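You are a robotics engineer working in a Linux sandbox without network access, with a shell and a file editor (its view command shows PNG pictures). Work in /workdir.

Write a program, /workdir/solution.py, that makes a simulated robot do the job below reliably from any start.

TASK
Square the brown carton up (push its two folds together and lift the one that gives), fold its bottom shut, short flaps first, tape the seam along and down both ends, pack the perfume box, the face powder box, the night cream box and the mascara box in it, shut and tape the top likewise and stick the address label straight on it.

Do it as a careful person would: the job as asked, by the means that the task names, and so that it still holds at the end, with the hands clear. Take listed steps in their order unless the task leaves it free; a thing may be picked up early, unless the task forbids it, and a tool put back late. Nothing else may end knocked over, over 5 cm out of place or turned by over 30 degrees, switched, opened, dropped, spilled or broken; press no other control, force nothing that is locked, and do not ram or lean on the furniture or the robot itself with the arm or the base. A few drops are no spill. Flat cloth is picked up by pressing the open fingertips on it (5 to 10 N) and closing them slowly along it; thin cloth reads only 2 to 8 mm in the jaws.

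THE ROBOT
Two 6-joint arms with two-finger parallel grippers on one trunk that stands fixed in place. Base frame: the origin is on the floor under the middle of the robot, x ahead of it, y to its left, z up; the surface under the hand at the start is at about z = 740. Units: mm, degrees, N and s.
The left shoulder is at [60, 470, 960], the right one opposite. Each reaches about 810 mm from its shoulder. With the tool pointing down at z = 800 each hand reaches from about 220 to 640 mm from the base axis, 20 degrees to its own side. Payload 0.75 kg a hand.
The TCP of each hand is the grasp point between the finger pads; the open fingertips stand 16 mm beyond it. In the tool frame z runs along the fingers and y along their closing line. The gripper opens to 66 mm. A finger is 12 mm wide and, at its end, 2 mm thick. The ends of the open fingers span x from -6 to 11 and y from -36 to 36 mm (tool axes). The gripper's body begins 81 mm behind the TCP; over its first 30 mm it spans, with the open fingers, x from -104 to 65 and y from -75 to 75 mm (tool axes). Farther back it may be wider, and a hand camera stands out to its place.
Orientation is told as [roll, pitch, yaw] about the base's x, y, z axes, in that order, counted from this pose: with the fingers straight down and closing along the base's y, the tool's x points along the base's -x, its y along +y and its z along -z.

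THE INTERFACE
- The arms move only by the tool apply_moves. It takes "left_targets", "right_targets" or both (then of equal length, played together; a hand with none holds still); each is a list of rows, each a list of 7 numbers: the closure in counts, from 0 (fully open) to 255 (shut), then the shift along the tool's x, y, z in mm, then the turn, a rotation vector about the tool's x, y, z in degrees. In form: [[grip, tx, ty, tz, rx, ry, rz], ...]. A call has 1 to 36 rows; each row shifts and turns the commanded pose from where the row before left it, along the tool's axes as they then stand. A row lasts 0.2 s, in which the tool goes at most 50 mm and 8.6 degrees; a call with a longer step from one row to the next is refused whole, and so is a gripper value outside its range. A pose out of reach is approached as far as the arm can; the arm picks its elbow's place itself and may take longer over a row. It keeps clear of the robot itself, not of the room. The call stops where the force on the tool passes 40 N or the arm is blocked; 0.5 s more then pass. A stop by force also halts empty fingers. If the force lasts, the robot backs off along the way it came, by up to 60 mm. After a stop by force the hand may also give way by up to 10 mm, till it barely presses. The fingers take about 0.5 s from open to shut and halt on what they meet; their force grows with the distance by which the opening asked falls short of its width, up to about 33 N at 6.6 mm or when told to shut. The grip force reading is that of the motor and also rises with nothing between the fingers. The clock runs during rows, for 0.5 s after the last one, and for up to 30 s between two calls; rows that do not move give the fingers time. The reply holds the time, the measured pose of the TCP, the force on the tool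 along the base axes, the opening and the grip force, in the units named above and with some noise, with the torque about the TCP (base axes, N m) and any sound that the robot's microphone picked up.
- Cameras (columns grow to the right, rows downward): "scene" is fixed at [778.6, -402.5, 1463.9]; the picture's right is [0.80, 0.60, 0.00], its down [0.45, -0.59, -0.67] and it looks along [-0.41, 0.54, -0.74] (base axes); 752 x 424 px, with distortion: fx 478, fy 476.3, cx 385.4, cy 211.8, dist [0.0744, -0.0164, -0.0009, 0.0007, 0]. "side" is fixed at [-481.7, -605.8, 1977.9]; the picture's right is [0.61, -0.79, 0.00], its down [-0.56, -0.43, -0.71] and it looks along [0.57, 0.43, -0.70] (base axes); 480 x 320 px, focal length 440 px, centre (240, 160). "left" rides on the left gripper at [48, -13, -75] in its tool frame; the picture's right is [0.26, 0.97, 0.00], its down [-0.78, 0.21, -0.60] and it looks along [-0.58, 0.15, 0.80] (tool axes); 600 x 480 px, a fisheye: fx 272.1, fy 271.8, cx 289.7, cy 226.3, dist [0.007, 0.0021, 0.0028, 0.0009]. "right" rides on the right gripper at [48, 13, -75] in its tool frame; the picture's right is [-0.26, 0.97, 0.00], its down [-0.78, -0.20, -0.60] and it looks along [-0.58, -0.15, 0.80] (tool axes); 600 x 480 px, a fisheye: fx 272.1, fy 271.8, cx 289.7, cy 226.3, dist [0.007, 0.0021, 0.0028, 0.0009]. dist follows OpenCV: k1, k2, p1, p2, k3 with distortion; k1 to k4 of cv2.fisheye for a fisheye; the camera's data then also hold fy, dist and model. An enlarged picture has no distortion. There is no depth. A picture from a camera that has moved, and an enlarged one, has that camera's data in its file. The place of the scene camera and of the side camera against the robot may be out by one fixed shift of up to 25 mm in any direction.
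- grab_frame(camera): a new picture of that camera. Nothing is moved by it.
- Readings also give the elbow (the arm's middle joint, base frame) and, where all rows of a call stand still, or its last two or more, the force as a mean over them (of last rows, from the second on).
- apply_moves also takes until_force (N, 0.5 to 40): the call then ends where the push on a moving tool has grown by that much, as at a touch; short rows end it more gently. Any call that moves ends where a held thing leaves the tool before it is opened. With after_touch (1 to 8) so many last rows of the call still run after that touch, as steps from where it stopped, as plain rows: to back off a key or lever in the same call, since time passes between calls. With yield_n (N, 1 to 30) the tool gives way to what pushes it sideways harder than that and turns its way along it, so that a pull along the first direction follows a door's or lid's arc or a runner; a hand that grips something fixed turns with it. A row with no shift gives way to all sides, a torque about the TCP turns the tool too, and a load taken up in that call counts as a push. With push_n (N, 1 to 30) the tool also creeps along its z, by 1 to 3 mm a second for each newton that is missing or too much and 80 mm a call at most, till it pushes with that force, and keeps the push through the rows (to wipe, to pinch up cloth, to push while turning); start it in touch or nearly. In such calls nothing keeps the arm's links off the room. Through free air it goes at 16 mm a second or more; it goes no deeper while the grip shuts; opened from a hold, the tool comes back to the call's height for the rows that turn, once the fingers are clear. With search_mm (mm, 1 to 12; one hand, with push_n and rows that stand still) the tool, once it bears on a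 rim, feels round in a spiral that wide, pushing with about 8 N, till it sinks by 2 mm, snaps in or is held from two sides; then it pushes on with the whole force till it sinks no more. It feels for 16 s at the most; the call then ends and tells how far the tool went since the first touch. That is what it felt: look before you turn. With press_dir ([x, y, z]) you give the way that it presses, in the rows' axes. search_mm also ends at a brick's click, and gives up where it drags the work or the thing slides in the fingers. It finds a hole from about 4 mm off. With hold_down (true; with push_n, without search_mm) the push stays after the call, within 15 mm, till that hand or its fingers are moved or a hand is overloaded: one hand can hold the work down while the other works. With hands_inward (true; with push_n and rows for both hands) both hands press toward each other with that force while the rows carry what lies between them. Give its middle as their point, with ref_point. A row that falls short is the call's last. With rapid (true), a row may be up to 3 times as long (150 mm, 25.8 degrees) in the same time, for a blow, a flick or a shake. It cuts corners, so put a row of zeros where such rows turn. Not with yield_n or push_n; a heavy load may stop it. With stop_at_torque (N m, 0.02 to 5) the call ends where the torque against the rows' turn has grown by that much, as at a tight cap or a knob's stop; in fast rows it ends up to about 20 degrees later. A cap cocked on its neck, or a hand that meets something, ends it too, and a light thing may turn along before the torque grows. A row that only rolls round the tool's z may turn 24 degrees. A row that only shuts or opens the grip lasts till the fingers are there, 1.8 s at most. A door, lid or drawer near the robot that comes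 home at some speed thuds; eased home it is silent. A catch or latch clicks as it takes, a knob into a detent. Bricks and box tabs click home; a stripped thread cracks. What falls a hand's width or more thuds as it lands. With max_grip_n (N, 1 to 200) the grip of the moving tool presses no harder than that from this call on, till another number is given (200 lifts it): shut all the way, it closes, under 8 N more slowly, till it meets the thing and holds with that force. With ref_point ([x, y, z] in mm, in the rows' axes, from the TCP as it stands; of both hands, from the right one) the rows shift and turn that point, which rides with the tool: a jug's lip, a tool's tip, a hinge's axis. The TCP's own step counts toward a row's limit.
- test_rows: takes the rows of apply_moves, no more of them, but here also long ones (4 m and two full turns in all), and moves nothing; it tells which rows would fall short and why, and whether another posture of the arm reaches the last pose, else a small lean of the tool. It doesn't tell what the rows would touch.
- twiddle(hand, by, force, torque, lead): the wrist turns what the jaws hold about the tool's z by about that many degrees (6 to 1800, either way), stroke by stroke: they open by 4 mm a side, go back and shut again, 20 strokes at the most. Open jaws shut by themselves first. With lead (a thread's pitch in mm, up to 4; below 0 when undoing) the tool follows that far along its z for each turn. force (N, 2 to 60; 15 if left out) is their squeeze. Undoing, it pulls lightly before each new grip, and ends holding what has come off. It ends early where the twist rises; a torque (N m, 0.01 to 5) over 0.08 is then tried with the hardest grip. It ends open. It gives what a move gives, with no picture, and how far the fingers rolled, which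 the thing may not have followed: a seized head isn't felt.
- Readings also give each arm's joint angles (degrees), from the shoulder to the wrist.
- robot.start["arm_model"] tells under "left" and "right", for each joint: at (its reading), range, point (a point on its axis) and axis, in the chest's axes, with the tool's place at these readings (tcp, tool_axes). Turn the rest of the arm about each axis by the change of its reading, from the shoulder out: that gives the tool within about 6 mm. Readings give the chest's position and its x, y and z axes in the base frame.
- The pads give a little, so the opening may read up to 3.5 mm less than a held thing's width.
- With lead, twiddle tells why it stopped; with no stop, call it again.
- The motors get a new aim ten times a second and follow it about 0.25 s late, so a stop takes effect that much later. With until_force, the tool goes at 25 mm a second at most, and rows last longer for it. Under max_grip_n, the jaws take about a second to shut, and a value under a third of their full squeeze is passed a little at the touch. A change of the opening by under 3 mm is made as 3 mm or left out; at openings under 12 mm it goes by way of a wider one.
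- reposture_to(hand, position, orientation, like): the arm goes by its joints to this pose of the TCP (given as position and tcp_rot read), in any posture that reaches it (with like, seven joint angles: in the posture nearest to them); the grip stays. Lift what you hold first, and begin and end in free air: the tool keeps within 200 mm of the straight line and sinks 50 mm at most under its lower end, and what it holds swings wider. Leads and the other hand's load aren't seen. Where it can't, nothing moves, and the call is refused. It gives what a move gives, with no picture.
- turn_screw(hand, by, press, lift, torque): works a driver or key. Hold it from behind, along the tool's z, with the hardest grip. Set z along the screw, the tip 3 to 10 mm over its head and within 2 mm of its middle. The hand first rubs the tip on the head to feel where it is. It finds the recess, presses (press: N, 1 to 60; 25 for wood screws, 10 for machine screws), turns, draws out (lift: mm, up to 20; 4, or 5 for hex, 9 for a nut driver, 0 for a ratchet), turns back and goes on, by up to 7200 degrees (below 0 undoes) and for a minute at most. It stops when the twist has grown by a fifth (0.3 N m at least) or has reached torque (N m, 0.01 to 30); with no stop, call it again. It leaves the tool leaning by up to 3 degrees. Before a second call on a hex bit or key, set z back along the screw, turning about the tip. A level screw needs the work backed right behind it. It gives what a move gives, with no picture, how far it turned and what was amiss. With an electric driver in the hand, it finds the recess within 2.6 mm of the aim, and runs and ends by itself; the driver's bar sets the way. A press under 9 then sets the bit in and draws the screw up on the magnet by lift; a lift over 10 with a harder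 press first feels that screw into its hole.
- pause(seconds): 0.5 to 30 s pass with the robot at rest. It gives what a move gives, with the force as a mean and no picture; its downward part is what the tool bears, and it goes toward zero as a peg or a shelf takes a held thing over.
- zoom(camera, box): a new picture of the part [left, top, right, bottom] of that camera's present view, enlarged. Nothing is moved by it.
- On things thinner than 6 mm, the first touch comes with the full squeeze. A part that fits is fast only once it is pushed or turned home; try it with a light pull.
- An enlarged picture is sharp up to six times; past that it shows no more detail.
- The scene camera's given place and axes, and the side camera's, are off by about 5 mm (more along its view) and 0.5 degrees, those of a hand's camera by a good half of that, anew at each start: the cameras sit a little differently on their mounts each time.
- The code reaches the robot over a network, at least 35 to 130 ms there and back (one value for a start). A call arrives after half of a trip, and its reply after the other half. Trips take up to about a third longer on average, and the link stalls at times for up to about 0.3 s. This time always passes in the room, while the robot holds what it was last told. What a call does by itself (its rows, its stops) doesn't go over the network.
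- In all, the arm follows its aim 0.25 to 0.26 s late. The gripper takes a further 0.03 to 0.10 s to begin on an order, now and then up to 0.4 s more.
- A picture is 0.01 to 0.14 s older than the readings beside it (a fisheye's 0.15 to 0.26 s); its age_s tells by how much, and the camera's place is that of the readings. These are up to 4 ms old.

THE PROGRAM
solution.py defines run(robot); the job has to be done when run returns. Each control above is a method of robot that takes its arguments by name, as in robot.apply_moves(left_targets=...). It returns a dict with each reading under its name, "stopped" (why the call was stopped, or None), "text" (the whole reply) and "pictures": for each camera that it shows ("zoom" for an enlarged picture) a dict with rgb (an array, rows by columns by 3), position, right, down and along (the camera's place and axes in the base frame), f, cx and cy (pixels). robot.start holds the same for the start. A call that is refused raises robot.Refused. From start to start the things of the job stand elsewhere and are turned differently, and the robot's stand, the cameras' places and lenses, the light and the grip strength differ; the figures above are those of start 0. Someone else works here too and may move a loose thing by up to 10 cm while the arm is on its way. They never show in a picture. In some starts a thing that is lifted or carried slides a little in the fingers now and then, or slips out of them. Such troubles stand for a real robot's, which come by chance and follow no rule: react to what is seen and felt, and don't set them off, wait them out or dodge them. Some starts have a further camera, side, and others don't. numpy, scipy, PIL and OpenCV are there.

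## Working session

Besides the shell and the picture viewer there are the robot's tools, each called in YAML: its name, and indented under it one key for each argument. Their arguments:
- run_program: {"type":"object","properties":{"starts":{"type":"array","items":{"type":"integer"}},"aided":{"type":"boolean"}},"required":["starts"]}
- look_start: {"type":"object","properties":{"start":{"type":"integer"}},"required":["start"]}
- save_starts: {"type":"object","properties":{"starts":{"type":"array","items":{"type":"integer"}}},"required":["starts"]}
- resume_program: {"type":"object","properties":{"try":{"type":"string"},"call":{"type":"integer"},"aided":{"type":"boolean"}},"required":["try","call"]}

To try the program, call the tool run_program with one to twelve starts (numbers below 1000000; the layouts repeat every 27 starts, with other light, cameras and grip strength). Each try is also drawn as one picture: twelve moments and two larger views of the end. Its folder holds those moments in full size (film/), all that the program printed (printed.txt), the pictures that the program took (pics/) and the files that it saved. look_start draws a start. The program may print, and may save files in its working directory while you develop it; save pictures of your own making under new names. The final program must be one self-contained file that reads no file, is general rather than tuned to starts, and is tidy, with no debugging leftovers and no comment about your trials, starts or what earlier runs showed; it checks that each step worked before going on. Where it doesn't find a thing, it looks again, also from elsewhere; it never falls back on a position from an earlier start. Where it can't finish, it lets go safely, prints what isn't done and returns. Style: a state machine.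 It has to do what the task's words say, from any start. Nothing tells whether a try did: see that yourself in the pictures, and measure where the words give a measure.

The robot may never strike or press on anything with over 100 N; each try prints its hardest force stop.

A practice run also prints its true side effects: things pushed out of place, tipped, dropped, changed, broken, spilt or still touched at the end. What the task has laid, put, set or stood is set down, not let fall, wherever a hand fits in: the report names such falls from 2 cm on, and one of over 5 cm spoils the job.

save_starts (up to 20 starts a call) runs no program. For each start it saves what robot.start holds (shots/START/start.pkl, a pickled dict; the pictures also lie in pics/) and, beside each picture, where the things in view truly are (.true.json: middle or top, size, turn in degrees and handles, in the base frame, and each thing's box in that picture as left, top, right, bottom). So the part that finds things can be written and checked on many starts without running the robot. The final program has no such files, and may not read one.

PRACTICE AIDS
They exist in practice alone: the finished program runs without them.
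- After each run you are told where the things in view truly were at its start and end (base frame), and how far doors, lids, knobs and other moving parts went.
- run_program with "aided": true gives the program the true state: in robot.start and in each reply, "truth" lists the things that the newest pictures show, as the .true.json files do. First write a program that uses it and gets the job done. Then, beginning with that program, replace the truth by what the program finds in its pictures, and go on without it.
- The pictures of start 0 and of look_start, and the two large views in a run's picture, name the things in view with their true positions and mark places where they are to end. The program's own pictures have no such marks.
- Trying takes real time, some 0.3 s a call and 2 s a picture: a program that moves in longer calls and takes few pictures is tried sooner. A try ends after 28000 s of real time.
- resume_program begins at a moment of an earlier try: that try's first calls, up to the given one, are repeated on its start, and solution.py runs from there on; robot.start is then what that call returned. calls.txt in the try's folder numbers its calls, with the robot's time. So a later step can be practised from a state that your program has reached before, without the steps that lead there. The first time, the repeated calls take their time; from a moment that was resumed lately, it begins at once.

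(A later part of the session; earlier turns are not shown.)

```bash
cd /workdir/dev; sed -n 280,556p p_6job.py
```

```text
            forces = {left: [(0, -max(harder * key[1], least), -3) for key in keys],
                      right: [(0, harder * key[1], -key[2]) for key in keys]}
            rig.play({arm: [hands(key, **where)[arm] for key in keys] for arm in rig.arms},
                     pushes={arm: [(frame.R @ force, tips[arm]) for force in forces[arm]] for arm in rig.arms})

        slack, outside = (2, 0, *SQUARING[0][2:]), hands(folds=(177, -176))
        for arm, width in ((left, 0), (right, FOLD_JAWS)):
            self.room.enter(arm, [from_above(outside[arm]) + [hands(key)[arm] for key in SQUARING]], opening(width))
        rig.settle({arm: pose.shifted(14 * EZ) for arm, pose in outside.items()}, 1.5)
        rig.play({arm: sample(arm.goal, [pose] * 3, 4) for arm, pose in outside.items()},
                 pushes={arm: (-6 * EZ, tips[arm]) for arm in rig.arms})
        where = dict(rests=tips_at(2), folds=tips_at(1)[1] + vec(342, 0))
        if np.any(where["rests"] > (8, 13)):
            raise Trouble("a finger has landed on the carton")
        for newtons in (3, 5, 7, 9, 11, 13):
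            rig.move(left, hands(**where)[left], step=2, push=(frame.R @ (0, -newtons, -3), CORNER))
            if np.ptp(tips_at(1)) < 345:
                break
        press(stepped([slack, SQUARING[0]], 8), newtons + 1, **where)
        print("   met", newtons, where, tips_at(1), tips_at(2))  # DEV
        if np.ptp(tips_at(1)) < 330:
            raise Trouble("a finger has slipped off its fold")
        where["folds"] = tips_at(1)
        press(stepped(SQUARING[:3], 6) + SQUARING[2:3], **where)
        print("   16", np.hypot(np.ptp(tips_at(1)), np.ptp(tips_at(2))) - np.ptp(where["folds"]), tips_at(2))  # DEV
        press(stepped(SQUARING[2:4], 6) + SQUARING[3:4], **where)
        closer = np.ptp(where["folds"]) - np.hypot(np.ptp(tips_at(1)), np.ptp(tips_at(2)))
        print("   closer", closer, tips_at(2))  # DEV
        if not 5 < closer < 24:
            press(stepped([SQUARING[3], SQUARING[0], slack], 8), **where)
            raise Trouble("the carton did not give")
        press(stepped(SQUARING[3:], 5) + SQUARING[-1:], **where)
        print("   top", tips_at(1), tips_at(2))  # DEV
        self.overbend(frame, where["folds"][0])
        return "stand_up"

    def overbend(self, frame, fold):
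        """Let the left hand take the carton over from above and press it far past square, so that it springs back to it."""
        rig, left, right = self.rig, self.left, self.right

        def press(keys):
            rig.play({left: [frame @ overbending(key, fold) for key in keys]},
                     pushes={left: [(frame.R @ (0, along, -down), TIP) for _, along, down, _ in keys]})

        rig.move(left, *[frame @ pose for pose in round_the_top(fold)], step=15)
        press(stepped([(104, 0, 0, 25), (104, 0, 0, 0), OVERBENDING[0]], 4))
        rig.move(right, right.goal.back(15), right.goal.back(60), step=10)
        tell("R off")  # DEV
        press(stepped(OVERBENDING[:4], 5))
        print("   over", frame.inv() @ left.pose @ vec(10, 0, 16))  # DEV
        press(stepped(OVERBENDING[3:], 5))
        self.room.blocks["carton"] = Group(flat_carton(frame, 86))

    def stand_up(self):
        """Take the carton by its upper bottom flap and stand it on its top flaps."""
        rig, right = self.rig, self.right
        sights = self.scout.look_round(rig.arms, lying(self.flat) @ vec(0, 70, 70), [(30, 110), (50, 170, 30)], 320)
        x = self.measure_carton(sights, lambda x: carton_blocks(lying_middle(lying(x), x[3]), x[3], (x[4], 0, 0, 0)),
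                                (*self.flat, 85, 0), (12, 12, 6, 15, 3))
        self.flat, shear = x[:3], x[3]
        if shear < 75:
            raise Trouble("the carton has not stayed square")
        middle, grip = lying_middle(lying(x), shear), held_wall(shear) @ lifting_grip(x[4])
        hand = middle @ grip
        before = hand.shifted(45 * middle.R[:, 2])
        self.room.enter(right, [from_above(before, 50) + [hand, hand.shifted(130 * EZ)]], opening(36), ("carton", "table", "deck"))
        rig.settle({right: before})
        rig.move(right, hand, step=10)
        rig.set_grip({right: SHUT})
        self.check_flap(right)
        self.take_up(right, "carton", hand, 130)
        self.carton = lying(self.plan.station, TABLE + ON_FLAPS)
        stood = self.carton @ grip
        self.room.enter(right, [from_above(stood, 90)], None)
        self.check_flap(right)
        tell('hanging')  # DEV
        rig.move(right, stood, step=8)
        self.let_go(right, 24, stood.shifted(50 * EZ))
        self.room.blocks["carton"] = Group(carton_blocks(self.carton))
        self.stance, self.shear, self.flaps = Pose(ON_FLAPS * EZ), shear, np.zeros(4)
        self.tick("square the carton up")
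        return "crease_flaps"

    @staticmethod
    def check_flap(arm):
        print("   flap", arm.width)  # DEV
        if not 0.8 < arm.width < 7:
            raise Trouble("the flap is not in the %s hand" % arm.name)

    # ---- shutting the carton

    @property
    def turned(self):
        """Whether the carton has been turned over, so that its top flaps are the open ones."""
        return self.stance.p[2] < ON_FLAPS

    def see_carton(self, arms, views=((30, 110), (55, 170, 30)), down=()):
        """Measure where the carton is and how its flaps stand, some of which should be down; returns the pictures."""
        down = np.isin(ALL_FLAPS, down)
        sights = self.scout.look_round(arms, self.carton @ (30 * EZ), views, 330)
        x = self.measure_carton(sights, lambda x: carton_blocks(lying(x) @ self.stance, x[3], x[4:], [90 * self.turned] * 4),
                                (*place_of(self.carton @ self.stance.inv()), self.shear, *np.where(down, 90, self.flaps)),
                                (10, 10, 5, 3, *np.where(down, 3, 12)))
        self.carton, self.shear, self.flaps = lying(x) @ self.stance, x[3], np.where(down, self.flaps, x[4:])
        check_carton(self)  # DEV
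        if np.any(x[4:][down] < 80):
            raise Trouble("the flaps are not down")
        return sights

    def press(self, rows):
        """Play rows of a pose and a push of the fingertips, both in the carton's frame."""
        self.rig.play({arm: [self.carton @ pose for pose, _ in steps] for arm, steps in rows.items()},
                      pushes={arm: [(self.carton.R @ force, TIP) for _, force in steps] for arm, steps in rows.items()})

    def enter(self, arm, poses, grip):
        """Go to the first of these poses of the carton's frame, so that the arm can follow them all."""
        self.room.enter(arm, [[self.carton @ pose for pose in poses]], grip)

    def enter_any(self, arm, path, choices, grip):
        """The same for the path of the first choice that suits the arm; returns that choice."""
        return choices[self.room.enter(arm, [[self.carton @ pose for pose in path(choice)] for choice in choices], grip)]

    def move(self, arm, *poses, **options):
        self.rig.move(arm, *[self.carton @ pose for pose in poses], **options)

    def push_flap(self, arm, hand, which, keys):
        """Push a flap through keys of angle, distance and force, while the other hand's grip takes the sideways push."""
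        holder = self.right if arm is self.left else self.left
        tips, forces = zip(*[(self.carton @ hand(angle, off), self.carton.R @ into_flap(which, angle, newtons))
                             for angle, off, newtons in stepped(keys, 5)])
        self.rig.play({arm: list(tips), holder: [holder.goal]},
                      pushes={arm: [(force, TIP) for force in forces],
                              holder: [(force * (-1, -1, 0), holder.goal.inv() @ tip @ TIP) for tip, force in zip(tips, forces)]})

    def note_flaps(self, *angles):
        self.flaps = vec(angles)
        self.room.blocks["carton"] = Group(carton_blocks(self.carton, self.shear, angles, [90 * self.turned] * 4))

    def crease_flaps(self):
        """Bend each short flap between the fingers; a push on them as they are would shear the carton flat."""
        rig, left = self.rig, self.left
        self.see_carton(rig.arms)
        for which in (NEAR, FAR):
            if self.flaps[which] > SPRUNG - 5:
                continue
            angles = np.r_[np.linspace(self.flaps[which], CREASED, 9), np.linspace(CREASED, SPRUNG, 4)]
            grips = [creasing(which, angle, self.shear) for angle in angles]
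            self.enter(left, [grips[0].back(55), *grips, grips[-1].back(55)], opening(40))
            self.move(left, grips[0], step=10)
            rig.set_grip({left: SHUT})
            self.check_flap(left)
            self.carton = lying(self.plan.station + (0, 0, (90 - self.shear) / 2), self.carton.p[2])
            self.move(left, grips[0], step=5, turn=2)
            self.press({left: [(grip, -2 * EZ) for grip in grips]})
            report(self, "creased")  # DEV
            self.let_go(left, 26, self.carton @ grips[-1].back(55))
            self.note_flaps(*np.where(np.arange(4) == which, SPRUNG, self.flaps))
        return "fold_short_flaps"

    def fold_short_flaps(self):
        """Fold both short flaps at once."""
        rig, left, right = self.rig, self.left, self.right
        self.see_carton(rig.arms)
        self.carton, self.shear = self.carton @ Pose(R=rot((self.shear - 90) / 2 * EZ)), 90.0
        hands = {left: (FAR, on_far_flap, OPEN), right: (NEAR, on_near_flap, SHUT)}
        keys = {}
        for arm, (which, hand, grip) in hands.items():
            start = self.flaps[which]
            self.enter(arm, from_above(hand(start, 22), 45) + [hand(a) for a in (start, 50, 105)], grip)
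            self.move(arm, hand(start, 22), step=15)
            keys[arm] = [(start, 8, 0), (start, 0, 0), *[(max(a, start), 0, n) for a, n in FOLDING]]
        rig.settle({arm: self.carton @ hand(self.flaps[which], 8) for arm, (which, hand, _) in hands.items()}, 1.5)
        self.press({arm: [(hand(angle, off), into_flap(which, angle, newtons)) for angle, off, newtons in stepped(keys[arm], 4)]
                    for arm, (which, hand, _) in hands.items()})
        report(self, "short")  # DEV
        self.flaps[[FAR, NEAR]] = HALF_OPEN
        return "hold_short_flaps"

    def hold_short_flaps(self):
        """Slide the left hand along till it has a finger on each short flap, which frees the right one."""
        left, right, back = self.left, self.right, 0.0
        holding = [(on_near_flap(100), vec(1, 0, -3.5))]

        def overlaps():
            edges = flap_edges(self.scout.shot(left), Pose(left.pose @ TIP, self.carton.R))
            print("   edges", edges)  # DEV
            return 35 - edges * (-1, 1)

        for _ in range(5):
            ahead = np.clip(np.nan_to_num(overlaps()[1] - 5), -20, 20)
            if abs(ahead) < 1.5:
                break
            self.press({left: [(on_far_flap(88, 0, back + t * ahead), -vec(np.sign(ahead), 0, 1)) for t in np.linspace(0, 1, 8)], right: holding})
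            back += ahead
        self.press({left: [(on_far_flap(92, 0, back), -down * EZ) for down in (1, 2, 3, 4)]})
        self.move(right, on_near_flap(92, 12), on_near_flap(92, 12).back(70), step=12)
        report(self, "R off")  # DEV
        if not np.all(np.abs(overlaps() - 5) < 9):
            raise Trouble("a short flap has come up")
        self.carton = self.carton.shifted(self.carton.R @ ((13 - back) * EX))
        self.see_carton([right], down=(FAR, NEAR))
        return "trap_short_flaps"

    def trap_short_flaps(self):
        """Fold the right flap far enough to keep the short ones down."""
        rig, left, right = self.rig, self.left, self.right
        start = self.flaps[RIGHT]

        def path(lean):
            return head_on(flap_grip(RIGHT, start, lean=lean), 65) + [flap_grip(RIGHT, angle, lean=lean) for angle in (38, 65)]

        self.lean = self.enter_any(right, path, (60, 55, 50, 45, 65, 70), opening(30))
        self.move(right, path(self.lean)[1], step=10)
        rig.set_grip({right: SHUT})
        self.check_flap(right)
        self.move(right, *[flap_grip(RIGHT, angle, lean=self.lean) for angle in np.linspace(start, 38, 5)], turn=3)
        report(self, "right 38")  # DEV
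        self.check_flap(right)
        rig.move(left, left.goal.shifted(15 * EZ), left.goal.shifted(95 * EZ), step=12)
        self.note_flaps(38, 88, self.flaps[LEFT], 88)
        return "fold_long_flaps"

    def reach_left_flap(self):
        start = self.flaps[LEFT]
        self.enter(self.left, from_above(on_left_flap(start, 22), 45) + [on_left_flap(a) for a in (start, 50, 90)], SHUT)
        self.move(self.left, on_left_flap(start, 22), step=15)
        return [(start, 22, 0), (start, 0, 0)]

    def fold_long_flaps(self):
        """Fold the left flap down, while the right hand steadies the carton by the right one and then creases that."""
        left, right = self.left, self.right
        self.push_flap(left, on_left_flap, LEFT, self.reach_left_flap() + [(a, 0, n) for a, n in BENDING] + [(90, 0, 7)])
        report(self, "left 90")  # DEV
        self.flaps[LEFT] = HALF_OPEN
        self.move(right, *[flap_grip(RIGHT, angle, lean=self.lean) for angle in (52, 65, 52, 38)], turn=3)
        self.carton = self.carton.shifted((right.pose.p - right.goal.p) * (1, 1, 0))
        self.let_go(right, 18, right.goal.back(70))
        report(self, "R out")  # DEV
        self.note_flaps(34, 90, HALF_OPEN, 90)
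        return "shut_lid"

    def press_left_flap(self):
        """Press the left flap down again, after the long flaps have been let go without tape on them."""
        self.see_carton(self.rig.arms)
        keys = stepped(self.reach_left_flap() + [(90, 0, 2), (90, 0, 7)], 6)
        self.press({self.left: [(on_left_flap(angle, off), -newtons * EZ) for angle, off, newtons in keys]})
        return "shut_lid"

    def shut_lid(self):
        """Push the right flap down and hold both long flaps with the right hand."""
        rig, left, right = self.rig, self.left, self.right
        along = self.enter_any(right, lambda x: [straddling(22, x).back(30)] + [straddling(a, x) for a in (22, 45, 70, 90)], (50, 35, 20), OPEN)
        self.move(right, straddling(22, along), step=12)
        keys = stepped([(22, 0), (45, 1), (70, 6), (90, 14), (90, 14)], 5)
        self.press({right: [(straddling(angle, along), -newtons * EZ) for angle, newtons in keys]})
        self.flaps[RIGHT] = max(self.flaps[RIGHT], HALF_OPEN)
        rig.move(left, left.goal.back(20), left.goal.back(70), step=15)
        report(self, "held")  # DEV
        self.see_carton([left], ((30, 110), (55, 170, 30), (45, 60, -30)), ALL_FLAPS)
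        self.holding[right] = "lid"
        return "take_gun"

    # ---- taping

    def note_gun(self, pose):
        self.gun, self.room.blocks["gun"] = pose, Group(gun_blocks(pose))

    def take_gun(self):
        """Grip the tape gun as it lies, roll it upright and see how it sits in the fingers."""
        rig, left = self.rig, self.left
        for _ in range(3):
            hands = [gun @ GUN_GRIP for gun in gun_rising(self.gun, self.plan.slide(self.gun)) + [gun_aloft(self.gun)]]
            self.room.enter(left, [from_above(hands[0], 110) + hands[1:]], opening(58), ("gun", "table", "clutter"))
            place, share, _ = fit_gun([self.scout.shot(left)], place_of(self.gun))
            print("   gun", place - place_of(self.gun), round(share, 2))  # DEV
            if share > 0.5:
                break
```

```bash
cd /workdir/dev; cat p_5ways.py p_5yplan.py
```

```text
# ---------------------------------------------------------------- the hands' ways

TIP, CORNER = vec(4, 0, 16), vec(-1, 0, 16)      # of the fingertips, in the tool's frame
OPEN, SHUT = 0, 255
RIGHT, FAR, LEFT, NEAR = ALL_FLAPS = range(4)
ON_FLAPS, ON_BOTTOM = 116.0, 47.4      # height of the carton's middle as it stands on the one or the other
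LID = LONG_HINGE + CARD      # from the middle up to the face of the shut flaps


def leaning(azimuth, lean):
    """The direction downward that leans so far toward an azimuth."""
    return rot(azimuth * EZ) @ vec(sind(lean), 0, -cosd(lean))


def touch(point, z, x=-EZ, tip=TIP):
    """The tool with its fingertip at a point and its fingers along z."""
    return Pose(point, tool_axes(z, x)) @ Pose(-vec(tip))


def stepped(keys, n):
    """Rows of numbers that go from key to key, in n steps each."""
    return [vec(a) + (vec(b) - vec(a)) * (i + 1) / n for a, b in zip(keys, keys[1:]) for i in range(n)]


def box_grip(name, lean, turn=0.0, shift=0.0):
    """The tool's pose on a box, in the frame of its foot; the fingers lean toward its x."""
    hand = Pose((shift, 0, BOXES[name][1][2] / 2 + 4), rot(-lean * EY) @ TOOL_DOWN) @ Pose((-4, 0, -10))
    return Pose(R=rot(turn * EZ)) @ hand


def box_turns(name):
    """The turns after which a box looks the same."""
    length, width, _ = BOXES[name][1]
    return range(0, 360, 90 if length == width else 180)


def bearing(arm, point):
    """The direction from the arm's shoulder to a point."""
    return np.degrees(np.arctan2(point[1] - arm.points[1][1], point[0] - arm.points[1][0]))


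def from_above(pose, height=60.0):
    return [pose.shifted(height * EZ), pose]


def head_on(pose, *backs):
    return [pose.back(d) for d in backs] + [pose]


def drag_offset(arm, start, end):
    return vec(-26, 97, 0) if arm.side > 0 else -100 * rot(bearing(arm, (start + end) / 2) * EZ) @ EX


def dragging(arm, start, end, offset, lean):
    """A fingertip on the flat carton, this far off its middle at half way, as that goes from one place to another."""
    middle = lying((start + end) / 2, TABLE + 10)
    spot = middle.p + offset
    n = int(max(np.linalg.norm((end - start)[:2]) / 12, abs(end[2] - start[2]) / 6)) + 1
    return [touch(lying(x, TABLE + 10) @ (middle.inv() @ spot), leaning(bearing(arm, spot), lean))
            for x in [start] + stepped([start, end], n)]


FOLD_JAWS = 12.0      # with one finger on the table, the other then meets the right fold at its hinge
FOLD_TIPS = vec(CORNER, (4, FOLD_JAWS / 2 + 2, 16))
SQUARING = [(2, 16, 0, 23, 35), (8, 16, 0, 23, 35), (16, 14, 0, 23, 35), (30, 10, 0, 27, 35), (45, 6, 0, 38, 36),
            (60, 4, 1, 40, 39), (75, 3, 3, 40, 42), (90, 2, 5, 42, 44), (104, 2, 7, 45, 46)]
"""Shear, push along and down, lean of the left and of the right hand."""
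OVERBENDING = [(104, 2, 7, 0), (120, 1, 7, 0), (137, 0, 6, 0), (137, 0, 6, 0), (118, 0, 2, 0), (100, 0, 0, 10), (90, 0, 0, 40)]
"""Shear, push along and down, and how far the finger is off the carton."""


def squaring(key, rests=(4.3, 9.2), folds=(170, -170)):
    """Both hands at the flat carton, as the right one lifts its fold; they began at these heights and places."""
    shear, _, _, lean_left, lean_right = key
    lifted = (rot(-shear * EX) - rot(-2 * EX)) @ vec(0, -WIDTH, 0)
    return (touch((0, folds[0], rests[0] + 10 * (sind(lean_left) - sind(23))), leaning(-90, lean_left), -EZ, FOLD_TIPS[0]),
            touch((0, folds[1], rests[1]) + lifted, leaning(90, lean_right), -EX, FOLD_TIPS[1]))


def overbending(key, fold=170):
    """The left hand on the upper wall of the lying carton, whose left fold is at this place."""
    shear, _, _, off = key
    return touch((0, fold - 150 - WIDTH * cosd(shear), 8 + WIDTH * sind(shear) + off), leaning(-90, 32), tip=vec(10, 0, 16))


def round_the_top(fold=170):
    """The left hand from its fold to above the upper wall."""
    below = [touch((0, fold + y, z), leaning(-90, 45), tip=CORNER) for y, z in ((12, 16), (52, 100), (60, 170))]
    return below + [overbending((104, 0, 0, 25), fold)]


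def flap_frame(which, angle):
    """An upper flap in the carton's frame: x along its hinge, y inward, z from the hinge to the free edge."""
    turn = rot(90 * which * EZ)
    return Pose(turn @ vec(0, -(WIDTH, LENGTH)[which % 2] / 2, (LONG_HINGE, SHORT_HINGE)[which % 2]), turn @ rot(-angle * EX))


def flap_grip(which, angle, along=-70.0, lean=50.0, reach=50.0):
    """The tool's pose with a long flap between its fingers."""
    return flap_frame(which, angle) @ Pose((along, -1.7, reach), tool_axes(leaning(0, lean), -EZ))


CREASED, SPRUNG = 33.0, 14.0      # a short flap is first bent this far, and springs back to here
HALF_OPEN = 47.0      # a flap that has been folded down springs back to here


def creasing(which, angle, shear=90.0):
    """The left hand on a short flap, leaning from its own side."""
    side = 1 if which == NEAR else -1
    return flap_grip(which, angle, 10 * side, 13 * side, 56).turned((shear - 90) * EZ, flap_frame(which, 0).p)


def on_flap(which, angle, along, reach, off):
    """A point off an upper flap's outer face."""
    return flap_frame(which, angle) @ vec(along, -CARD - off, reach)


def into_flap(which, angle, newtons):
    return newtons * flap_frame(which, angle).R[:, 1]


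BENDING = [(3, 9), (20, 8), (45, 6), (70, 5)]      # a long flap's angle and the push it takes
FOLDING = [(CREASED, 5), (50, 4.5), (68, 3.5), (90, 2.5), (104, 2.5), (92, 1.5)]      # a short flap's angle and the push it takes


def held_wall(shear):
    """From the middle of the sheared carton to where it would be if it were square, its right wall staying put."""
    return Pose(WIDTH / 2 * (EY - vec(cosd(shear), sind(shear), 0)))


def lifting_grip(angle=0.0):
    """The right hand on the flap by which it stands the carton up."""
    return flap_grip(RIGHT, angle, -35, 45, 56)


def on_far_flap(angle, off=0.0, back=0.0):
    """The left hand, open along the seam, with its far finger on the far flap; it may be moved back along the seam."""
    point = on_flap(FAR, angle, 15, 52, off)
    return touch(point - (back + 33 + 2 * sind(min(angle, 90))) * EX, leaning(-90, 8), -EY)


def on_near_flap(angle, off=0.0):
    point = on_flap(NEAR, angle, -15, np.interp(angle, (50, 90), (52, 43)), off + 3.5)
    return touch(point, leaning(0, 50))


def on_left_flap(angle, off=0.0):
    point = on_flap(LEFT, angle, 20, 52, off + 2)
    return touch(point, leaning(-115, 38))


def straddling(angle=90.0, along=50.0):
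    """The right hand, open, as it pushes the right flap down and lands with a finger on each long flap."""
    point = on_flap(RIGHT, angle, along, 52, 0)
    return touch(point + 18 * EY, leaning(58, 48))


def beside_seam():
    """The right hand, open, on the right flap and out of the gun's way."""
    return touch((10, -59, LID), leaning(84, 58))


def tongs(arm, off=0.0):
    """A hand, open, with both fingertips on a long wall of the carton that stands on its flaps."""
    return touch((-30, arm.side * (WIDTH / 2 + CARD + off), 20), -arm.side * EY, (-0.55, 0, -1))


GUN_GRIP = Pose((47, 0, -11), TOOL_DOWN)      # in the gun's frame
ROLLER, ROLLER_RADIUS, ROLL_RIM = vec(234.2, -32.8, 0), 12.5, vec(120, 80.5, -26)
GUN_LOAD = 0.33, GUN_GRIP.inv() @ vec(132, 12, 0)
ENDS = LENGTH / 2 + CARD + ROLLER_RADIUS      # the roller's middle as it runs on an end wall
TOP = LID + ROLLER_RADIUS      # and on the shut flaps


def slipped(x):
    """The hand's pose on the gun after that has shifted and turned in the fingers."""
    return GUN_GRIP @ Pose().turned(x[3:], (4, 0, -11)).shifted(x[:3])


def gun_at(s, z, tilt):
    """The gun in the carton's frame, its roller on the seam's line and its handle raised by the tilt.

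    At the near end it is swung a little, which keeps the forearm's roll off its stop."""
    axes = np.stack([-vec(cosd(tilt), 0, sind(tilt)), vec(-sind(tilt), 0, cosd(tilt)), EY], 1)
    return Pose((s, 0, z), rot(np.interp(s, (-ENDS - 14, -ENDS, -55), (-5, -2, 0)) * EZ) @ axes) @ Pose(-ROLLER)


def gun_rising(gun, slide):
    """The gun as it is rolled up over the rim of its tape, which keeps its weight off the fingers."""
    return [(gun @ Pose().turned(-80 * t * EX, ROLL_RIM)).shifted(-slide * t * EY) for t in np.linspace(0, 1, 19)]


def gun_aloft(gun):
    """The gun upright and nose down, above the place where it lay."""
    hand = lying(place_of(gun)) @ gun_at(0, 0, 50) @ GUN_GRIP
    return Pose((*np.minimum((gun @ GUN_GRIP.p)[:2], (400, 350)), TABLE + 370), hand.R) @ GUN_GRIP.inv()


LEG = 45.0      # of tape down each end
UP_THE_END = [(-ENDS, LID - depth, 80, *push) for depth, *push in ((LEG, 4, 0), (LEG, 7, 0), (LEG, 7, 0), (28, 7, 2.5), (11, 7, 3))]
ONTO_THE_LID = [(-ENDS, LID + 2, 80, 2, 3), (-ENDS + 2, LID + 20, 80, 0, 3), (-98, LID + 18, 80, 1, 1), (-94, TOP, 80, 2, -4),
                (-82, TOP, 80, 2, -6)]
ALONG_THE_SEAM = [(s, TOP, tilt, 2, -6) for s, tilt in ((-60, 78), (-35, 74), (-10, 67), (15, 58), (40, 49), (60, 41), (78, 32), (95, 24))]
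OVER_THE_EDGE = [(99, TOP, 22, 2, 0), (ENDS + 4, TOP, 20, 1, 0), (ENDS + 3, LID - 6, 20, 0, -1.5), (ENDS, LID - 8, 20, -7, -1.5)]
CUTTING = [(ENDS, LID - LEG, 20, -2, 0), (ENDS + 2, LID - LEG + 3, 45, -2, 0), (ENDS + 8, LID - LEG + 6, 62, -2, 0),
           (ENDS + 40, LID - LEG + 14, 62, 0, 0)]
"""The roller's place along the seam and its height, the gun's tilt, and the roller's push along the seam and upward."""
TAPING = [(-ENDS - 14, LID + 40, 80), (-ENDS - 14, LID - LEG, 80)] + [
    key[:3] for key in UP_THE_END + ONTO_THE_LID + ALONG_THE_SEAM + OVER_THE_EDGE + CUTTING]


def tipping(share):
    """The carton's middle, from where it stood on its flaps to where it lies on its far end."""
    return Pose((0, 0, np.interp(share, (0, 0.25, 0.75, 1), (ON_FLAPS, 160, 160, LENGTH / 2 + CARD))),
                rot(np.interp(share, (0.15, 0.85), (0, 90)) * EY))


def righting(share):
    """The middle of the carton, now with its open end up, from where it lay on one end to where it stands."""
    return Pose((0, 0, np.interp(share, (0, 0.2, 0.6, 0.8, 1), (LENGTH / 2 + CARD, 130, 125, 75, ON_BOTTOM + 2))),
                rot(np.interp(share, (0.15, 0.85), (-90, 0)) * EY))


def righting_grip(angle=0.0, lean=45.0):
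    """The left hand on the flap by which it sets the carton on its bottom."""
    return flap_grip(LEFT, angle, -55, lean, 54) @ Pose(R=rot(180 * EZ))


def spreading(angle, off=0.0):
    """The right hand, shut, inside the right flap."""
    point = on_flap(RIGHT, angle, 0, 52, -CARD - 3 - off)
    return touch(point, leaning(15, 42))


SPREAD, WIDE = -75.0, -37.0      # the long flaps are bent out this far, and spring back to here
FLOOR = 2 * CARD - ON_BOTTOM
PACKING = {"perfume box": (-34, FLOOR, 0, 14), "face powder box": (45, FLOOR + 5, 14, 0),
           "night cream box": (45, FLOOR + 24, 14, 0), "mascara box": (-34, FLOOR + 34, 0, 14)}
"""Each box's foot along the seam and its height; the hand's lean and its shift along the box."""


def packing_grip(name, turn=0.0):
    return box_grip(name, PACKING[name][2], turn, PACKING[name][3])


LABEL_PLACE = Pose((0, -FLAP / 2, LID), rot(180 * EZ))      # in the carton's frame


def label_grip(lean, azimuth=0.0, roll=1, height=0.0):
    """The right hand with the label's free edge between its fingertips, in the label's frame."""
    return touch((9, 0, height), leaning(180 + azimuth, 90 - lean), roll * rot(azimuth * EZ) @ EY)


def labelling(azimuth, roll):
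    """The right hand as it comes down with the label, lays it on and slides off it."""
    hands = [label_grip(27, azimuth, roll, height) for height in (60, 28, 5)]
    return hands + [hands[-1].back(50)]


def on_label(along, height=0.0):
    """The left hand with both fingertips on the label."""
    return LABEL_PLACE @ touch((along, 0, height), leaning(0, 15), EZ)


# ---------------------------------------------------------------- sharing out the table

def station_work(left, right):
    """Each hand's poses at the station, in its frame, and the balls of the carton and the gun as they move there."""
    poses, things = {left: [], right: []}, []
    for middle, wide in ((Pose(ON_FLAPS * EZ), 0), (Pose(ON_BOTTOM * EZ), WIDE)):
        guns = [middle @ gun_at(*key) for key in TAPING[::2] + TAPING[-4:]]
        poses[left] += [gun @ GUN_GRIP for gun in guns]
        poses[left] += [middle @ p for p in (creasing(FAR, 0), on_far_flap(SPRUNG, 25), on_far_flap(108), on_left_flap(wide, 25), on_left_flap(90))]
        poses[right] += [middle @ p for p in (on_near_flap(0, 25), on_near_flap(108), straddling(), beside_seam(),
                                              flap_grip(RIGHT, wide, lean=60), flap_grip(RIGHT, 65, lean=60))]
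        things += carton_blocks(middle, up=(2 * wide, 0, 2 * wide, 0), down=(90 * bool(wide),) * 4)
        things += [block for gun in guns for block in gun_blocks(gun)]
    poses[left] += [tipping(0) @ tongs(left, 15), righting(1) @ righting_grip(SPREAD)]
    poses[right] += [tipping(0) @ tongs(right, 15), tipping(0) @ lifting_grip(), righting(1) @ spreading(0), righting(1) @ spreading(SPREAD)]
    return poses, balls_of(things)


def turning_work(left, right):
    """The same for turning the carton over."""
    shares = np.linspace(0.5, 1, 5)
    poses = {arm: [tipping(share) @ tongs(arm, 15) for share in shares] for arm in (left, right)}
    poses[left].append(righting(0) @ righting_grip())
    return poses, balls_of([block for share in shares for block in carton_blocks(tipping(share), up=(90,) * 4)])


def squaring_work(left, right):
    """The same for squaring the carton and taking it up, in the frame of the flat carton."""
    poses = dict(zip((left, right), map(list, zip(*[squaring(key, folds=(178, -178)) for key in SQUARING]))))
    poses[left] += round_the_top()
    poses[right].append(lying_middle(Pose(), 90) @ lifting_grip())
    return poses, balls_of(flat_carton(Pose()) + flat_carton(Pose(), 135))


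class Work:
    """What a piece of work sweeps, to be tried at several places."""

    def __init__(self, poses, balls):
        self.poses = poses
        self.balls = thinned(np.vstack([balls] + [swept(p, 30) for p in poses.values()]))

    def at(self, place):
        return placed(lying(place), self.balls)

    def slack(self, place):
        frame = lying(place)
        return min(arm.slack(frame @ pose) for arm, poses in self.poses.items() for pose in poses)


class Plan:
    """Where the carton is squared, where it is packed, how it gets there and where the boxes wait."""

    def __init__(self, rig, room, edge, flat, gun):
        self.rig, self.room, self.edge = rig, room, edge
        packing, opening_up, turning = (Work(*work(*rig.arms)) for work in (station_work, squaring_work, turning_work))
        self.station = self.best(product(range(375, 490, 10), range(30, 200, 15), range(14, 33, 2)), (395, 90, 24),
                                 lambda x: self.station_margins(x, packing))
        self.square = self.best(product(range(450, 550, 10), range(-15, 125, 15), range(-20, 21, 5)), (490, 40, 0),
                                lambda x: self.square_margins(x, opening_up))
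        self.turning = self.best(product(range(400, 520, 10), range(0, 150, 15), range(0, 31, 6)), self.station,
                                 lambda x: self.turning_margins(x, turning))
        stops = self.drag_stops(flat)
        hands = [hand for arm in rig.arms for leg in zip(stops, stops[1:]) for hand in dragging(arm, *leg, drag_offset(arm, *leg), 13)]
        self.busy = np.vstack([packing.at(self.station), opening_up.at(self.square), turning.at(self.turning),
                               self.gun_sweep(gun, self.slide(gun)), self.drag_sweep(stops), swept(hands)])
        self.busy = self.busy[self.busy[:, 2] - self.busy[:, 3] < TABLE + 70]

    @staticmethod
    def best(places, liked, margins):
        """The place whose least margin is greatest, and that lies near the one liked."""
        def cost(x):
            return 0.04 * np.linalg.norm((vec(x) - liked) * (1, 1, 3))

        best, worth = None, -np.inf
        for place in sorted(places, key=cost):
            least = 15.0
            for margin in margins(vec(place)):
                least = min(least, margin)
                if least - cost(place) <= worth:
                    break
            else:
                best, worth = vec(place), least - cost(place)
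        print("   best", best, vec(list(margins(best))).round(), Room.worst)  # DEV
        return best

    def station_margins(self, place, packing):
        left = self.rig.left
        near, far = (lying(place, TABLE + z) @ gun_at(*key[:3]) @ GUN_GRIP for z, key in ((ON_BOTTOM, UP_THE_END[0]), (ON_FLAPS, CUTTING[0])))
        yield place[0] - self.edge - 55
        yield 540 - np.hypot(*left.wrist(far)[:2]) - 0.2 * (105 - place[1])      # farther out the shoulder does not lift the gun
        yield max([3 * (172 - q[3] % 360 + min(left.offset[3], 0)) for q in left.postures(near) if q[4] > 0] + [-99])
        yield packing.slack(place) - 5
        yield self.room.free(packing.at(place))

    def square_margins(self, place, work):
        yield place[0] - self.edge - 95
        yield work.slack(place) - 20
        yield self.room.free(work.at(place))
        hand = lying_middle(lying(place), 85) @ held_wall(85) @ lifting_grip()
        yield 15 if self.rig.right.entries(dense([hand.shifted((-45, 0, 50)), hand.shifted(-45 * EX), hand, hand.shifted(130 * EZ)])) else -30

    def turning_margins(self, place, work):
        yield place[0] - self.edge - 110
        yield work.slack(place) - 10
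        yield self.room.free(work.at(place))

    def slide(self, gun):
        """How far the gun has to be drawn away from the wall as it is raised."""
        return next((s for s in range(60, 220, 20) if gap(self.room.blocks["wall"], self.gun_sweep(gun, s)) > 20), 220)

    @staticmethod
    def gun_sweep(gun, slide):
        poses = gun_rising(gun, slide)
        poses = poses[::3] + sample(poses[-1], [gun_aloft(gun)], 40, 15)
        return np.vstack([swept([p @ GUN_GRIP for p in poses], 66)] + [balls_of(gun_blocks(p)) for p in poses])

    @staticmethod
    def drag_sweep(stops):
        rim = shell(-116, 116, -172, 172, 10, 10, 15)
        rim = rim[(np.abs(rim[:, :2]) > (115, 171)).any(1)]
        return np.vstack([placed(lying(x), rim) for a, b in zip(stops, stops[1:])
                          for x in stepped([a, b], int(np.abs((b - a) * (1, 1, 3)).max() / 12) + 1)])

    def drag_stops(self, flat):
        """The places by way of which the flat carton gets to where it is squared."""
        goal = vec(*self.square[:2], flat[2] + wrap(self.square[2] - flat[2]))

        def by_way_of(p):
            return [flat, vec(*p, flat[2]), vec(*p, goal[2]), goal]

        ways = [[flat, goal]] + [by_way_of(p) for p in product(np.arange(self.edge + 70, 560, 20), range(-80, 171, 25))]
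        way = max(ways, key=lambda way: min(self.room.free(self.drag_sweep(way), ("table", "carton")), 12)
                  - 0.02 * np.linalg.norm(np.diff(way, axis=0)[:, :2], axis=1).sum() - 0.3 * len(way))
        return [flat] + [stop for a, b in zip(way, way[1:]) for stop in stepped([a, b], int(abs(b[2] - a[2]) / 60) + 1)]

    def hand_room(self, name, hand):
        """How much room the left hand has at this pose on a box."""
        bent = max([q[4] - 10 for q in self.rig.left.postures(hand) if abs(q[5]) < 160] + [-99])
        return min(bent, self.room.free(swept([hand], 66), ("table", "carton", name)))

    def waiting_room(self, name, place, *grips):
        """By how much a box at this place keeps out of the work, and leaves room to pack it and for these other grips."""
        foot, block = lying(place), box_block(name, place)
        yield corners([block])[:, 0].min() - self.edge - 5
        yield self.rig.left.slack(foot @ box_grip(name, 0)) - 25
        yield gap(block, self.busy)
        yield self.room.free(balls_of([block]), ("table", "carton", name)) - 8
        yield max(self.hand_room(name, foot @ packing_grip(name, turn)) for turn in box_turns(name))
        yield from (self.hand_room(name, foot @ grip) for grip in grips)

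    def waiting_place(self, name, grip):
        places = [(x, y, bearing(self.rig.left, (x, y)) + turn)
                  for x, y, turn in product(range(250, 660, 15), range(120, 640, 15), (0, -40, 40, -80, 80))]
        return self.best(places, (330, 450, 0), lambda x: self.waiting_room(name, x, grip))
```

```bash
cd /workdir/dev; cat core.py
```

```text
import re
from collections import Counter
from itertools import product

import cv2
import numpy as np
from scipy.ndimage import binary_opening, distance_transform_edt, map_coordinates
from scipy.optimize import least_squares
from scipy.spatial.distance import cdist
from scipy.spatial.transform import Rotation

TABLE = 740.0
EX, EY, EZ = np.eye(3)
TOOL_DOWN = np.diag([-1.0, 1.0, -1.0])
STRETCHED = 12.0    # rows stall where the wrist is bent less than this
NO_LOAD = 0.0, np.zeros(3)      # a load's mass and its middle in the tool's frame


class Trouble(Exception):
    """A step did not work."""


class Stopped(Trouble):
    """An arm was stopped on its way."""


# ---------------------------------------------------------------- geometry

def vec(*a):
    return np.array(a if len(a) > 1 else a[0], float)


def unit(v):
    v = vec(v)
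    return v / np.linalg.norm(v)


def cross(a, b):
    return np.array([a[1] * b[2] - a[2] * b[1], a[2] * b[0] - a[0] * b[2], a[0] * b[1] - a[1] * b[0]])


def rot(v):
    """Rotation matrix of a rotation vector in degrees."""
    return cv2.Rodrigues(np.radians(vec(v)))[0]


def rotvec(R):
    return Rotation.from_matrix(R).as_rotvec(degrees=True)


def tool_axes(z, x=None, y=None):
    """Tool orientation from the fingers' direction and a rough x or y axis."""
    z = unit(z)
    if x is None:
        x = cross(vec(y), z)
    x = unit(vec(x) - z * (vec(x) @ z))
    return np.stack([x, cross(z, x), z], 1)


def sind(a):
    return np.sin(np.radians(a))


def cosd(a):
    return np.cos(np.radians(a))


def wrap(a, period=360.0):
    return (a + period / 2) % period - period / 2


class Pose:
    """A place and an orientation."""

    def __init__(self, p=(0, 0, 0), R=None):
        self.p = vec(p)
        self.R = np.eye(3) if R is None else R

    def __matmul__(self, o):
        if isinstance(o, Pose):
            return Pose(self.p + self.R @ o.p, self.R @ o.R)
        return vec(o) @ self.R.T + self.p

    def inv(self):
        return Pose(-self.R.T @ self.p, self.R.T)

    def shifted(self, d):
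        return Pose(self.p + vec(d), self.R)

    def back(self, d):
        return Pose(self.p - d * self.R[:, 2], self.R)

    def turned(self, v, about):
        Q = rot(v)
        return Pose(vec(about) + Q @ (self.p - vec(about)), Q @ self.R)

    def toward(self, o, t):
        return Pose(self.p + t * (o.p - self.p), rot(t * rotvec(o.R @ self.R.T)) @ self.R)

    def gap(self, o):
        return np.linalg.norm(o.p - self.p), np.linalg.norm(rotvec(o.R @ self.R.T))


# ---------------------------------------------------------------- arms

class Arm:
    """One arm: kinematics, its joints' give and friction, and where it was last told to be."""

    JOINTS = [0, 1, 3, 4, 5, 6]
    GIVE = vec(0.68, 0.22, 0.2, 0.9, 0.45, 4.8)          # degrees per N m

    def __init__(self, name, start):
        m, chest = start["arm_model"][name], vec(start["chest position"])
        self.name, self.side = name, 1 if name == "left" else -1
        self.at = vec(m["at"])[self.JOINTS]
        self.limits = vec(m["range"])[self.JOINTS]
        self.points = vec(m["point"])[self.JOINTS] + chest
        self.axes = np.array([unit(m["axis"][i]) for i in self.JOINTS])
        u, _, vt = np.linalg.svd(vec(m["tool_axes"]).T)
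        self.home = Pose(vec(m["tcp"]) + chest, u @ vt)
        self.lengths = np.linalg.norm(np.diff([*self.points[[1, 2, 4]], self.home.p], axis=0), axis=1)
        self.offset = np.zeros(6)    # true joint angles less those read
        self.skew = np.zeros(6)      # how the camera sits off its given place
        self.table_tone = vec(-0.26, 0.03, 5.05)
        self.load = NO_LOAD
        self.grip = 0
        self.friction = vec(0.1, 0.65, 0.39, 0.14, 0.17, 0.17)      # degrees by which a moving joint trails
        self.lag = np.zeros(6)      # the way each joint last moved
        self.trim = np.zeros(6)
        self.read(start)
        self.guess_aim()
        self.q_goal = self.q + self.offset

    def chain(self, q):
        R, t, points, axes = np.eye(3), np.zeros(3), np.empty((6, 3)), np.empty((6, 3))
        turn = self.axes * np.radians(q - self.at)[:, None]
        for i in range(6):
            points[i], axes[i] = R @ self.points[i] + t, R @ self.axes[i]
            R = R @ cv2.Rodrigues(turn[i])[0]
            t = points[i] - R @ self.points[i]
        return Pose(R @ self.home.p + t, R @ self.home.R), points, axes

    def fk(self, q):
        return self.chain(q)[0]

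    def ik(self, goal, q, rounds=40):
        """Joint angles for a pose, from a first guess, and by how much they miss it."""
        q = vec(q)
        for _ in range(rounds):
            pose, points, axes = self.chain(q)
            e = np.concatenate([goal.p - pose.p, 200 * np.radians(rotvec(goal.R @ pose.R.T))])
            if e @ e < 0.002:
                break
            J = np.vstack([np.cross(axes, pose.p - points).T, 200 * axes.T])
            d = np.degrees(J.T @ np.linalg.solve(J @ J.T + 30 * np.eye(6), e))
            q = np.clip(q + d * min(1, 20 / np.abs(d).max()), *self.limits.T)
        return q, np.linalg.norm(e)

    def wrist(self, goal):
        """From the shoulder to the wrist, for this pose of the tool."""
        return goal.back(self.lengths[2]).p - self.points[1]

    def slack(self, goal):
        """How much reach is left at this pose, before the elbow is straight or the shoulder on its stop."""
        (a, b, _), w = self.lengths, self.wrist(goal)
        lowest = 78.7 - (self.limits[1, 1] - 3)
        elbow = a * vec(cosd(lowest), sind(lowest))
        far = b - np.linalg.norm((np.hypot(*w[:2]), w[2]) - elbow) if w[2] < elbow[1] else np.inf
        return min(a + b - np.linalg.norm(w), far)

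    def postures(self, goal):
        """The joint angles that reach a pose with the elbow up: one set for each way of the wrist."""
        (a, b, _), w = self.lengths, self.wrist(goal)
        d = np.linalg.norm(w)
        if not 80 < d < a + b - 1:
            return []
        rise = np.degrees(np.arcsin(w[2] / d))
        upper = rise + np.degrees(np.arccos((a * a + d * d - b * b) / (2 * a * d)))
        fore = rise - np.degrees(np.arccos((b * b + d * d - a * a) / (2 * b * d)))
        heading = np.degrees(np.arctan2(w[1], w[0]))
        M = (rot(heading * EZ) @ rot(-fore * EY)).T @ goal.R @ rot(-90 * EY)
        roll, pitch, twist = np.degrees([np.arctan2(M[1, 0], -M[2, 0]), np.arccos(np.clip(M[0, 0], -1, 1)),
                                         np.arctan2(M[0, 1], M[0, 2])])
        out = []
        for sign, half in ((1, 0), (-1, 180)):
            q = vec(-self.side * heading, 78.7 - upper, 11.3 + upper - fore,
                    wrap(half - self.side * roll), sign * pitch, wrap(half - self.side * twist))
            if np.all(q > self.limits[:, 0]) and np.all(q < self.limits[:, 1]):
                out.append(q)
        return out

    def follow(self, poses, q):
        """The joint angles along a path, beginning near q; None if the arm cannot follow it."""
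        out = []
        for pose in poses:
            q_new, miss = self.ik(pose, q, 12)
            if miss > 1 or (out and np.abs(q_new - q).max() > 25):
                return None
            q = q_new
            out.append(q)
        return np.array(out)

    def entries(self, poses):
        """The ways in which the arm can follow a path, the one with the least swing first."""
        ways = [self.follow(poses, q) for q in self.postures(poses[0])]
        ways = [w for w in ways if w is not None and np.abs(w[:, 4]).min() > STRETCHED + 2
                and np.all(np.abs(vec(w, w - self.offset) - self.limits.mean(1)) < np.ptp(self.limits, axis=1) / 2 - 3)]
        return sorted(ways, key=lambda w: np.abs(w[0] - self.q_goal).sum() + np.abs(np.diff(w, axis=0)).sum())

    def read(self, reply):
        n = self.name
        turn = Rotation.from_euler("xyz", reply[n + "_tcp_rot"], degrees=True).as_matrix()
        self.reading = Pose(reply[n + "_position"], turn @ TOOL_DOWN)
        self.q = self.ik(self.reading, vec(reply[n + "_joint angles"])[self.JOINTS], 3)[0]
        self.width = reply[n + "_width"]
        self.force = vec(reply.get(n + "_mean force", reply[n + "_contact_force"]))
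        self.moment = vec(reply[n + "_moment"])

    @property
    def pose(self):
        """Where the tool truly is."""
        return self.fk(self.q + self.offset)

    def sag(self, q, push=None):
        """How far the joints give under the arm's weight, its load and a push of the tool."""
        pose, P, axes = self.chain(q)
        weights = [(0.4 * P[1] + 0.6 * P[2], 0.48, 2), (0.4 * P[2] + 0.6 * P[3], 0.2, 3),
                   (0.4 * P[3] + 0.6 * P[4], 0.25, 4), (P[5], 0.07, 5), (pose.back(110).p, 0.42, 6),
                   (pose @ self.load[1], self.load[0], 6)]
        forces = [(at, -9.81 * kg * EZ, n) for at, kg, n in weights]
        if push is not None:
            forces.append((pose @ push[1], -vec(push[0]), 6))
        torque = np.zeros(6)
        for at, f, n in forces:
            torque[:n] += np.sum(axes[:n] * np.cross(at - P[:n], f), 1) / 1000
        return self.GIVE * torque

    def solve(self, track):
        """The joint angles for a track of poses or joint angles, from where the arm is."""
        q, out = self.q_goal, []
        for goal in track:
            q, miss = self.ik(goal, q) if isinstance(goal, Pose) else (goal, 0)
            if miss > 6:
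                raise Trouble("the %s arm does not reach %s" % (self.name, goal.p.round()))
            out.append(q)
        return out

    def rows(self, angles, grips, pushes):
        """Rows that take the true arm through these joint angles; notes the new aim."""
        q, rows = self.q_goal, []
        for q_new, grip, push in zip(angles, grips, pushes):
            self.lag = np.clip(self.lag + (q_new - q) / 0.12, -1, 1)
            q = q_new
            self.q_aim = q - self.offset - self.sag(q, push) + self.friction * self.lag + self.trim
            aim = self.fk(self.q_aim)
            step = self.aim.inv() @ aim
            shift, turn = step.p, rotvec(step.R)
            scale = min(1, 49.5 / max(np.linalg.norm(shift), 1e-6), 8.5 / max(np.linalg.norm(turn), 1e-6))
            self.aim = self.aim @ Pose(shift * scale, rot(turn * scale))
            self.grip = self.grip if grip is None else grip
            rows.append([int(self.grip)] + (np.r_[shift, turn] * scale).tolist())
        self.q_goal = q
        return rows

    def learn(self):
        """After a move through free air, put what is left of the miss down to trim and friction."""
        miss = self.q_goal - self.offset - self.q
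        if np.abs(miss).max() < 2.5:
            print("   learn", self.name, (miss * 100).round(), self.lag, (self.trim * 100).round(), (self.friction * 100).round()) if LOUD else 0  # DEV
            moved = np.abs(self.lag) == 1
            self.trim = np.clip(self.trim + 0.5 * miss * moved, -1.5, 1.5)
            self.friction = np.clip(self.friction + 0.25 * miss * moved * self.lag, 0, 1.5)
            self.lag = np.where(np.abs(miss) > 0.05, np.sign(miss), self.lag)

    def guess_aim(self):
        """Work out the aim from the force that the motors report."""
        pose, P, axes = self.chain(self.q)
        torque = np.sum(axes * (np.cross(pose.p - P, self.force) / 1000 + self.moment), 1)
        self.q_aim = self.q - self.sag(self.q) - self.GIVE * torque
        self.aim = self.fk(self.q_aim)
        self.q_goal, self.lag = self.q + self.offset, np.zeros(6)

    @property
    def goal(self):
        """Where the tool was last sent."""
        return self.fk(self.q_goal)


def sample(start, ways, step, turn=6.0):
    """Poses along straight legs through the ways, at most so far apart."""
    out = []
    for way in ways:
        mm, deg = start.gap(way)
        n = max(1, int(np.ceil(max(mm / step, deg / turn))))
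        out += [start.toward(way, (i + 1) / n) for i in range(n)]
        start = way
    return out


def dense(ways, step=25.0):
    return [ways[0]] + sample(ways[0], ways[1:], step, 8.0)


class Rig:
    """Both arms, moved in true coordinates."""

    def __init__(self, robot):
        self.robot = robot
        self.left, self.right = Arm("left", robot.start), Arm("right", robot.start)
        self.arms = (self.left, self.right)
        self.heard = Counter()

    def note(self, reply):
        for line in reply["text"].splitlines():
            if line.startswith("heard"):
                self.heard.update(re.findall("[a-z]+", line))
        for arm in self.arms:
            arm.read(reply)
        return reply

    def play(self, tracks, grips=None, pushes=None, free=False, **options):
        """Play lists of poses, one pose a row, on one or both arms."""
        n = max(len(t) for t in tracks.values())

        def padded(items):
            items = items if isinstance(items, list) else [items]
            return items + items[-1:] * (n - len(items))

        angles = {arm: arm.solve(padded(track)) for arm, track in tracks.items()}
        rows = {arm: arm.rows(qs, padded((grips or {}).get(arm)), padded((pushes or {}).get(arm)))
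                for arm, qs in angles.items()}
        for i in range(0, n, 36):
            targets = {arm.name + "_targets": r[i:i + 36] for arm, r in rows.items()}
            stopped = self.note(self.robot.apply_moves(**targets, **options))["stopped"]
            if stopped:
                self.regain(stopped, *self.arms)
        if free:
            for arm in tracks:
                arm.learn()

    def regain(self, why, *arms):
        """After a stop, find out what these arms now aim at."""
        self.note(self.robot.pause(seconds=0.8))
        for arm in arms:
            arm.guess_aim()
        raise Stopped(why)

    def move(self, arm, *ways, step=30.0, turn=6.0, grip=None, push=None, **options):
        self.play({arm: sample(arm.goal, ways, step, turn)}, {arm: grip}, {arm: push}, **options)

    def move_all(self, ways, step=30.0, turn=6.0, **options):
        self.play({arm: sample(arm.goal, way, step, turn) for arm, way in ways.items()}, **options)

    def settle(self, goals, within=1.0):
        """Go to these poses in free air and take out what the joints' friction leaves."""
        for _ in range(4):
            self.move_all({arm: [goal] for arm, goal in goals.items()}, 15.0, free=True)
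            if all(arm.pose.gap(goal)[0] < within for arm, goal in goals.items()):
                break

    def swing(self, arm, q, grip=None):
        """Go to these joint angles, all joints turning evenly."""
        line = np.linspace(arm.q_goal, q, 41)
        stretched = np.flatnonzero(np.abs(line[:, 4]) < STRETCHED)
        if len(stretched):
            first, last = line[np.clip(stretched[[0, -1]] + (-1, 1), 0, 40)]
            self.glide(arm, first, grip)
            for stop in np.linspace(first, last, int(np.abs(last - first).max() / 60) + 2)[1:]:
                self.reposture(arm, stop)
        self.glide(arm, q, grip)

    def glide(self, arm, q, grip):
        n = int(np.abs(q - arm.q_goal).sum() / 3) + 2
        track, last = [], arm.q_goal
        for t in np.linspace(0, 1, n)[1:]:
            here = arm.q_goal + t * (q - arm.q_goal)
            mm, deg = arm.fk(last).gap(arm.fk(here))
            if mm > 25 or deg > 4.5 or np.abs(here - last).max() > 5 or t == 1:
                track.append(here)
                last = here
        self.play({arm: track}, {arm: grip}, free=True)
        self.confirm(arm)

    def reposture(self, arm, q):
        """Take the wrist through its stretched position, where rows would stall."""
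        arm.rows([q], [None], [None])
        arm.aim = arm.fk(arm.q_aim)
        turn = Rotation.from_matrix(arm.aim.R @ TOOL_DOWN).as_euler("xyz", degrees=True)
        try:
            self.note(self.robot.reposture_to(hand=arm.name, position=arm.aim.p.tolist(), orientation=turn.tolist(),
                                              like=np.insert(arm.q_aim, 2, 0).tolist()))
        except self.robot.Refused as why:
            self.regain(str(why), arm)
        self.confirm(arm)

    def confirm(self, arm):
        mm, deg = arm.pose.gap(arm.goal)
        if mm > 20 or deg > 12 or np.abs(arm.q + arm.offset - arm.q_goal).max() > 20:
            self.regain("the %s arm is not where it was sent" % arm.name, arm)

    def set_grip(self, grips, force=200):
        """Open or shut the fingers, pressing no harder than the force."""
        for arm, grip in grips.items():
            arm.grip = grip
        rows = {arm.name + "_targets": [[int(grip), 0, 0, 0, 0, 0, 0]] for arm, grip in grips.items()}
        self.note(self.robot.apply_moves(**rows, max_grip_n=force))


def opening(width):
    """The grip value for an opening in mm."""
    return round(255 * (1 - min(width, 66) / 66))
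```

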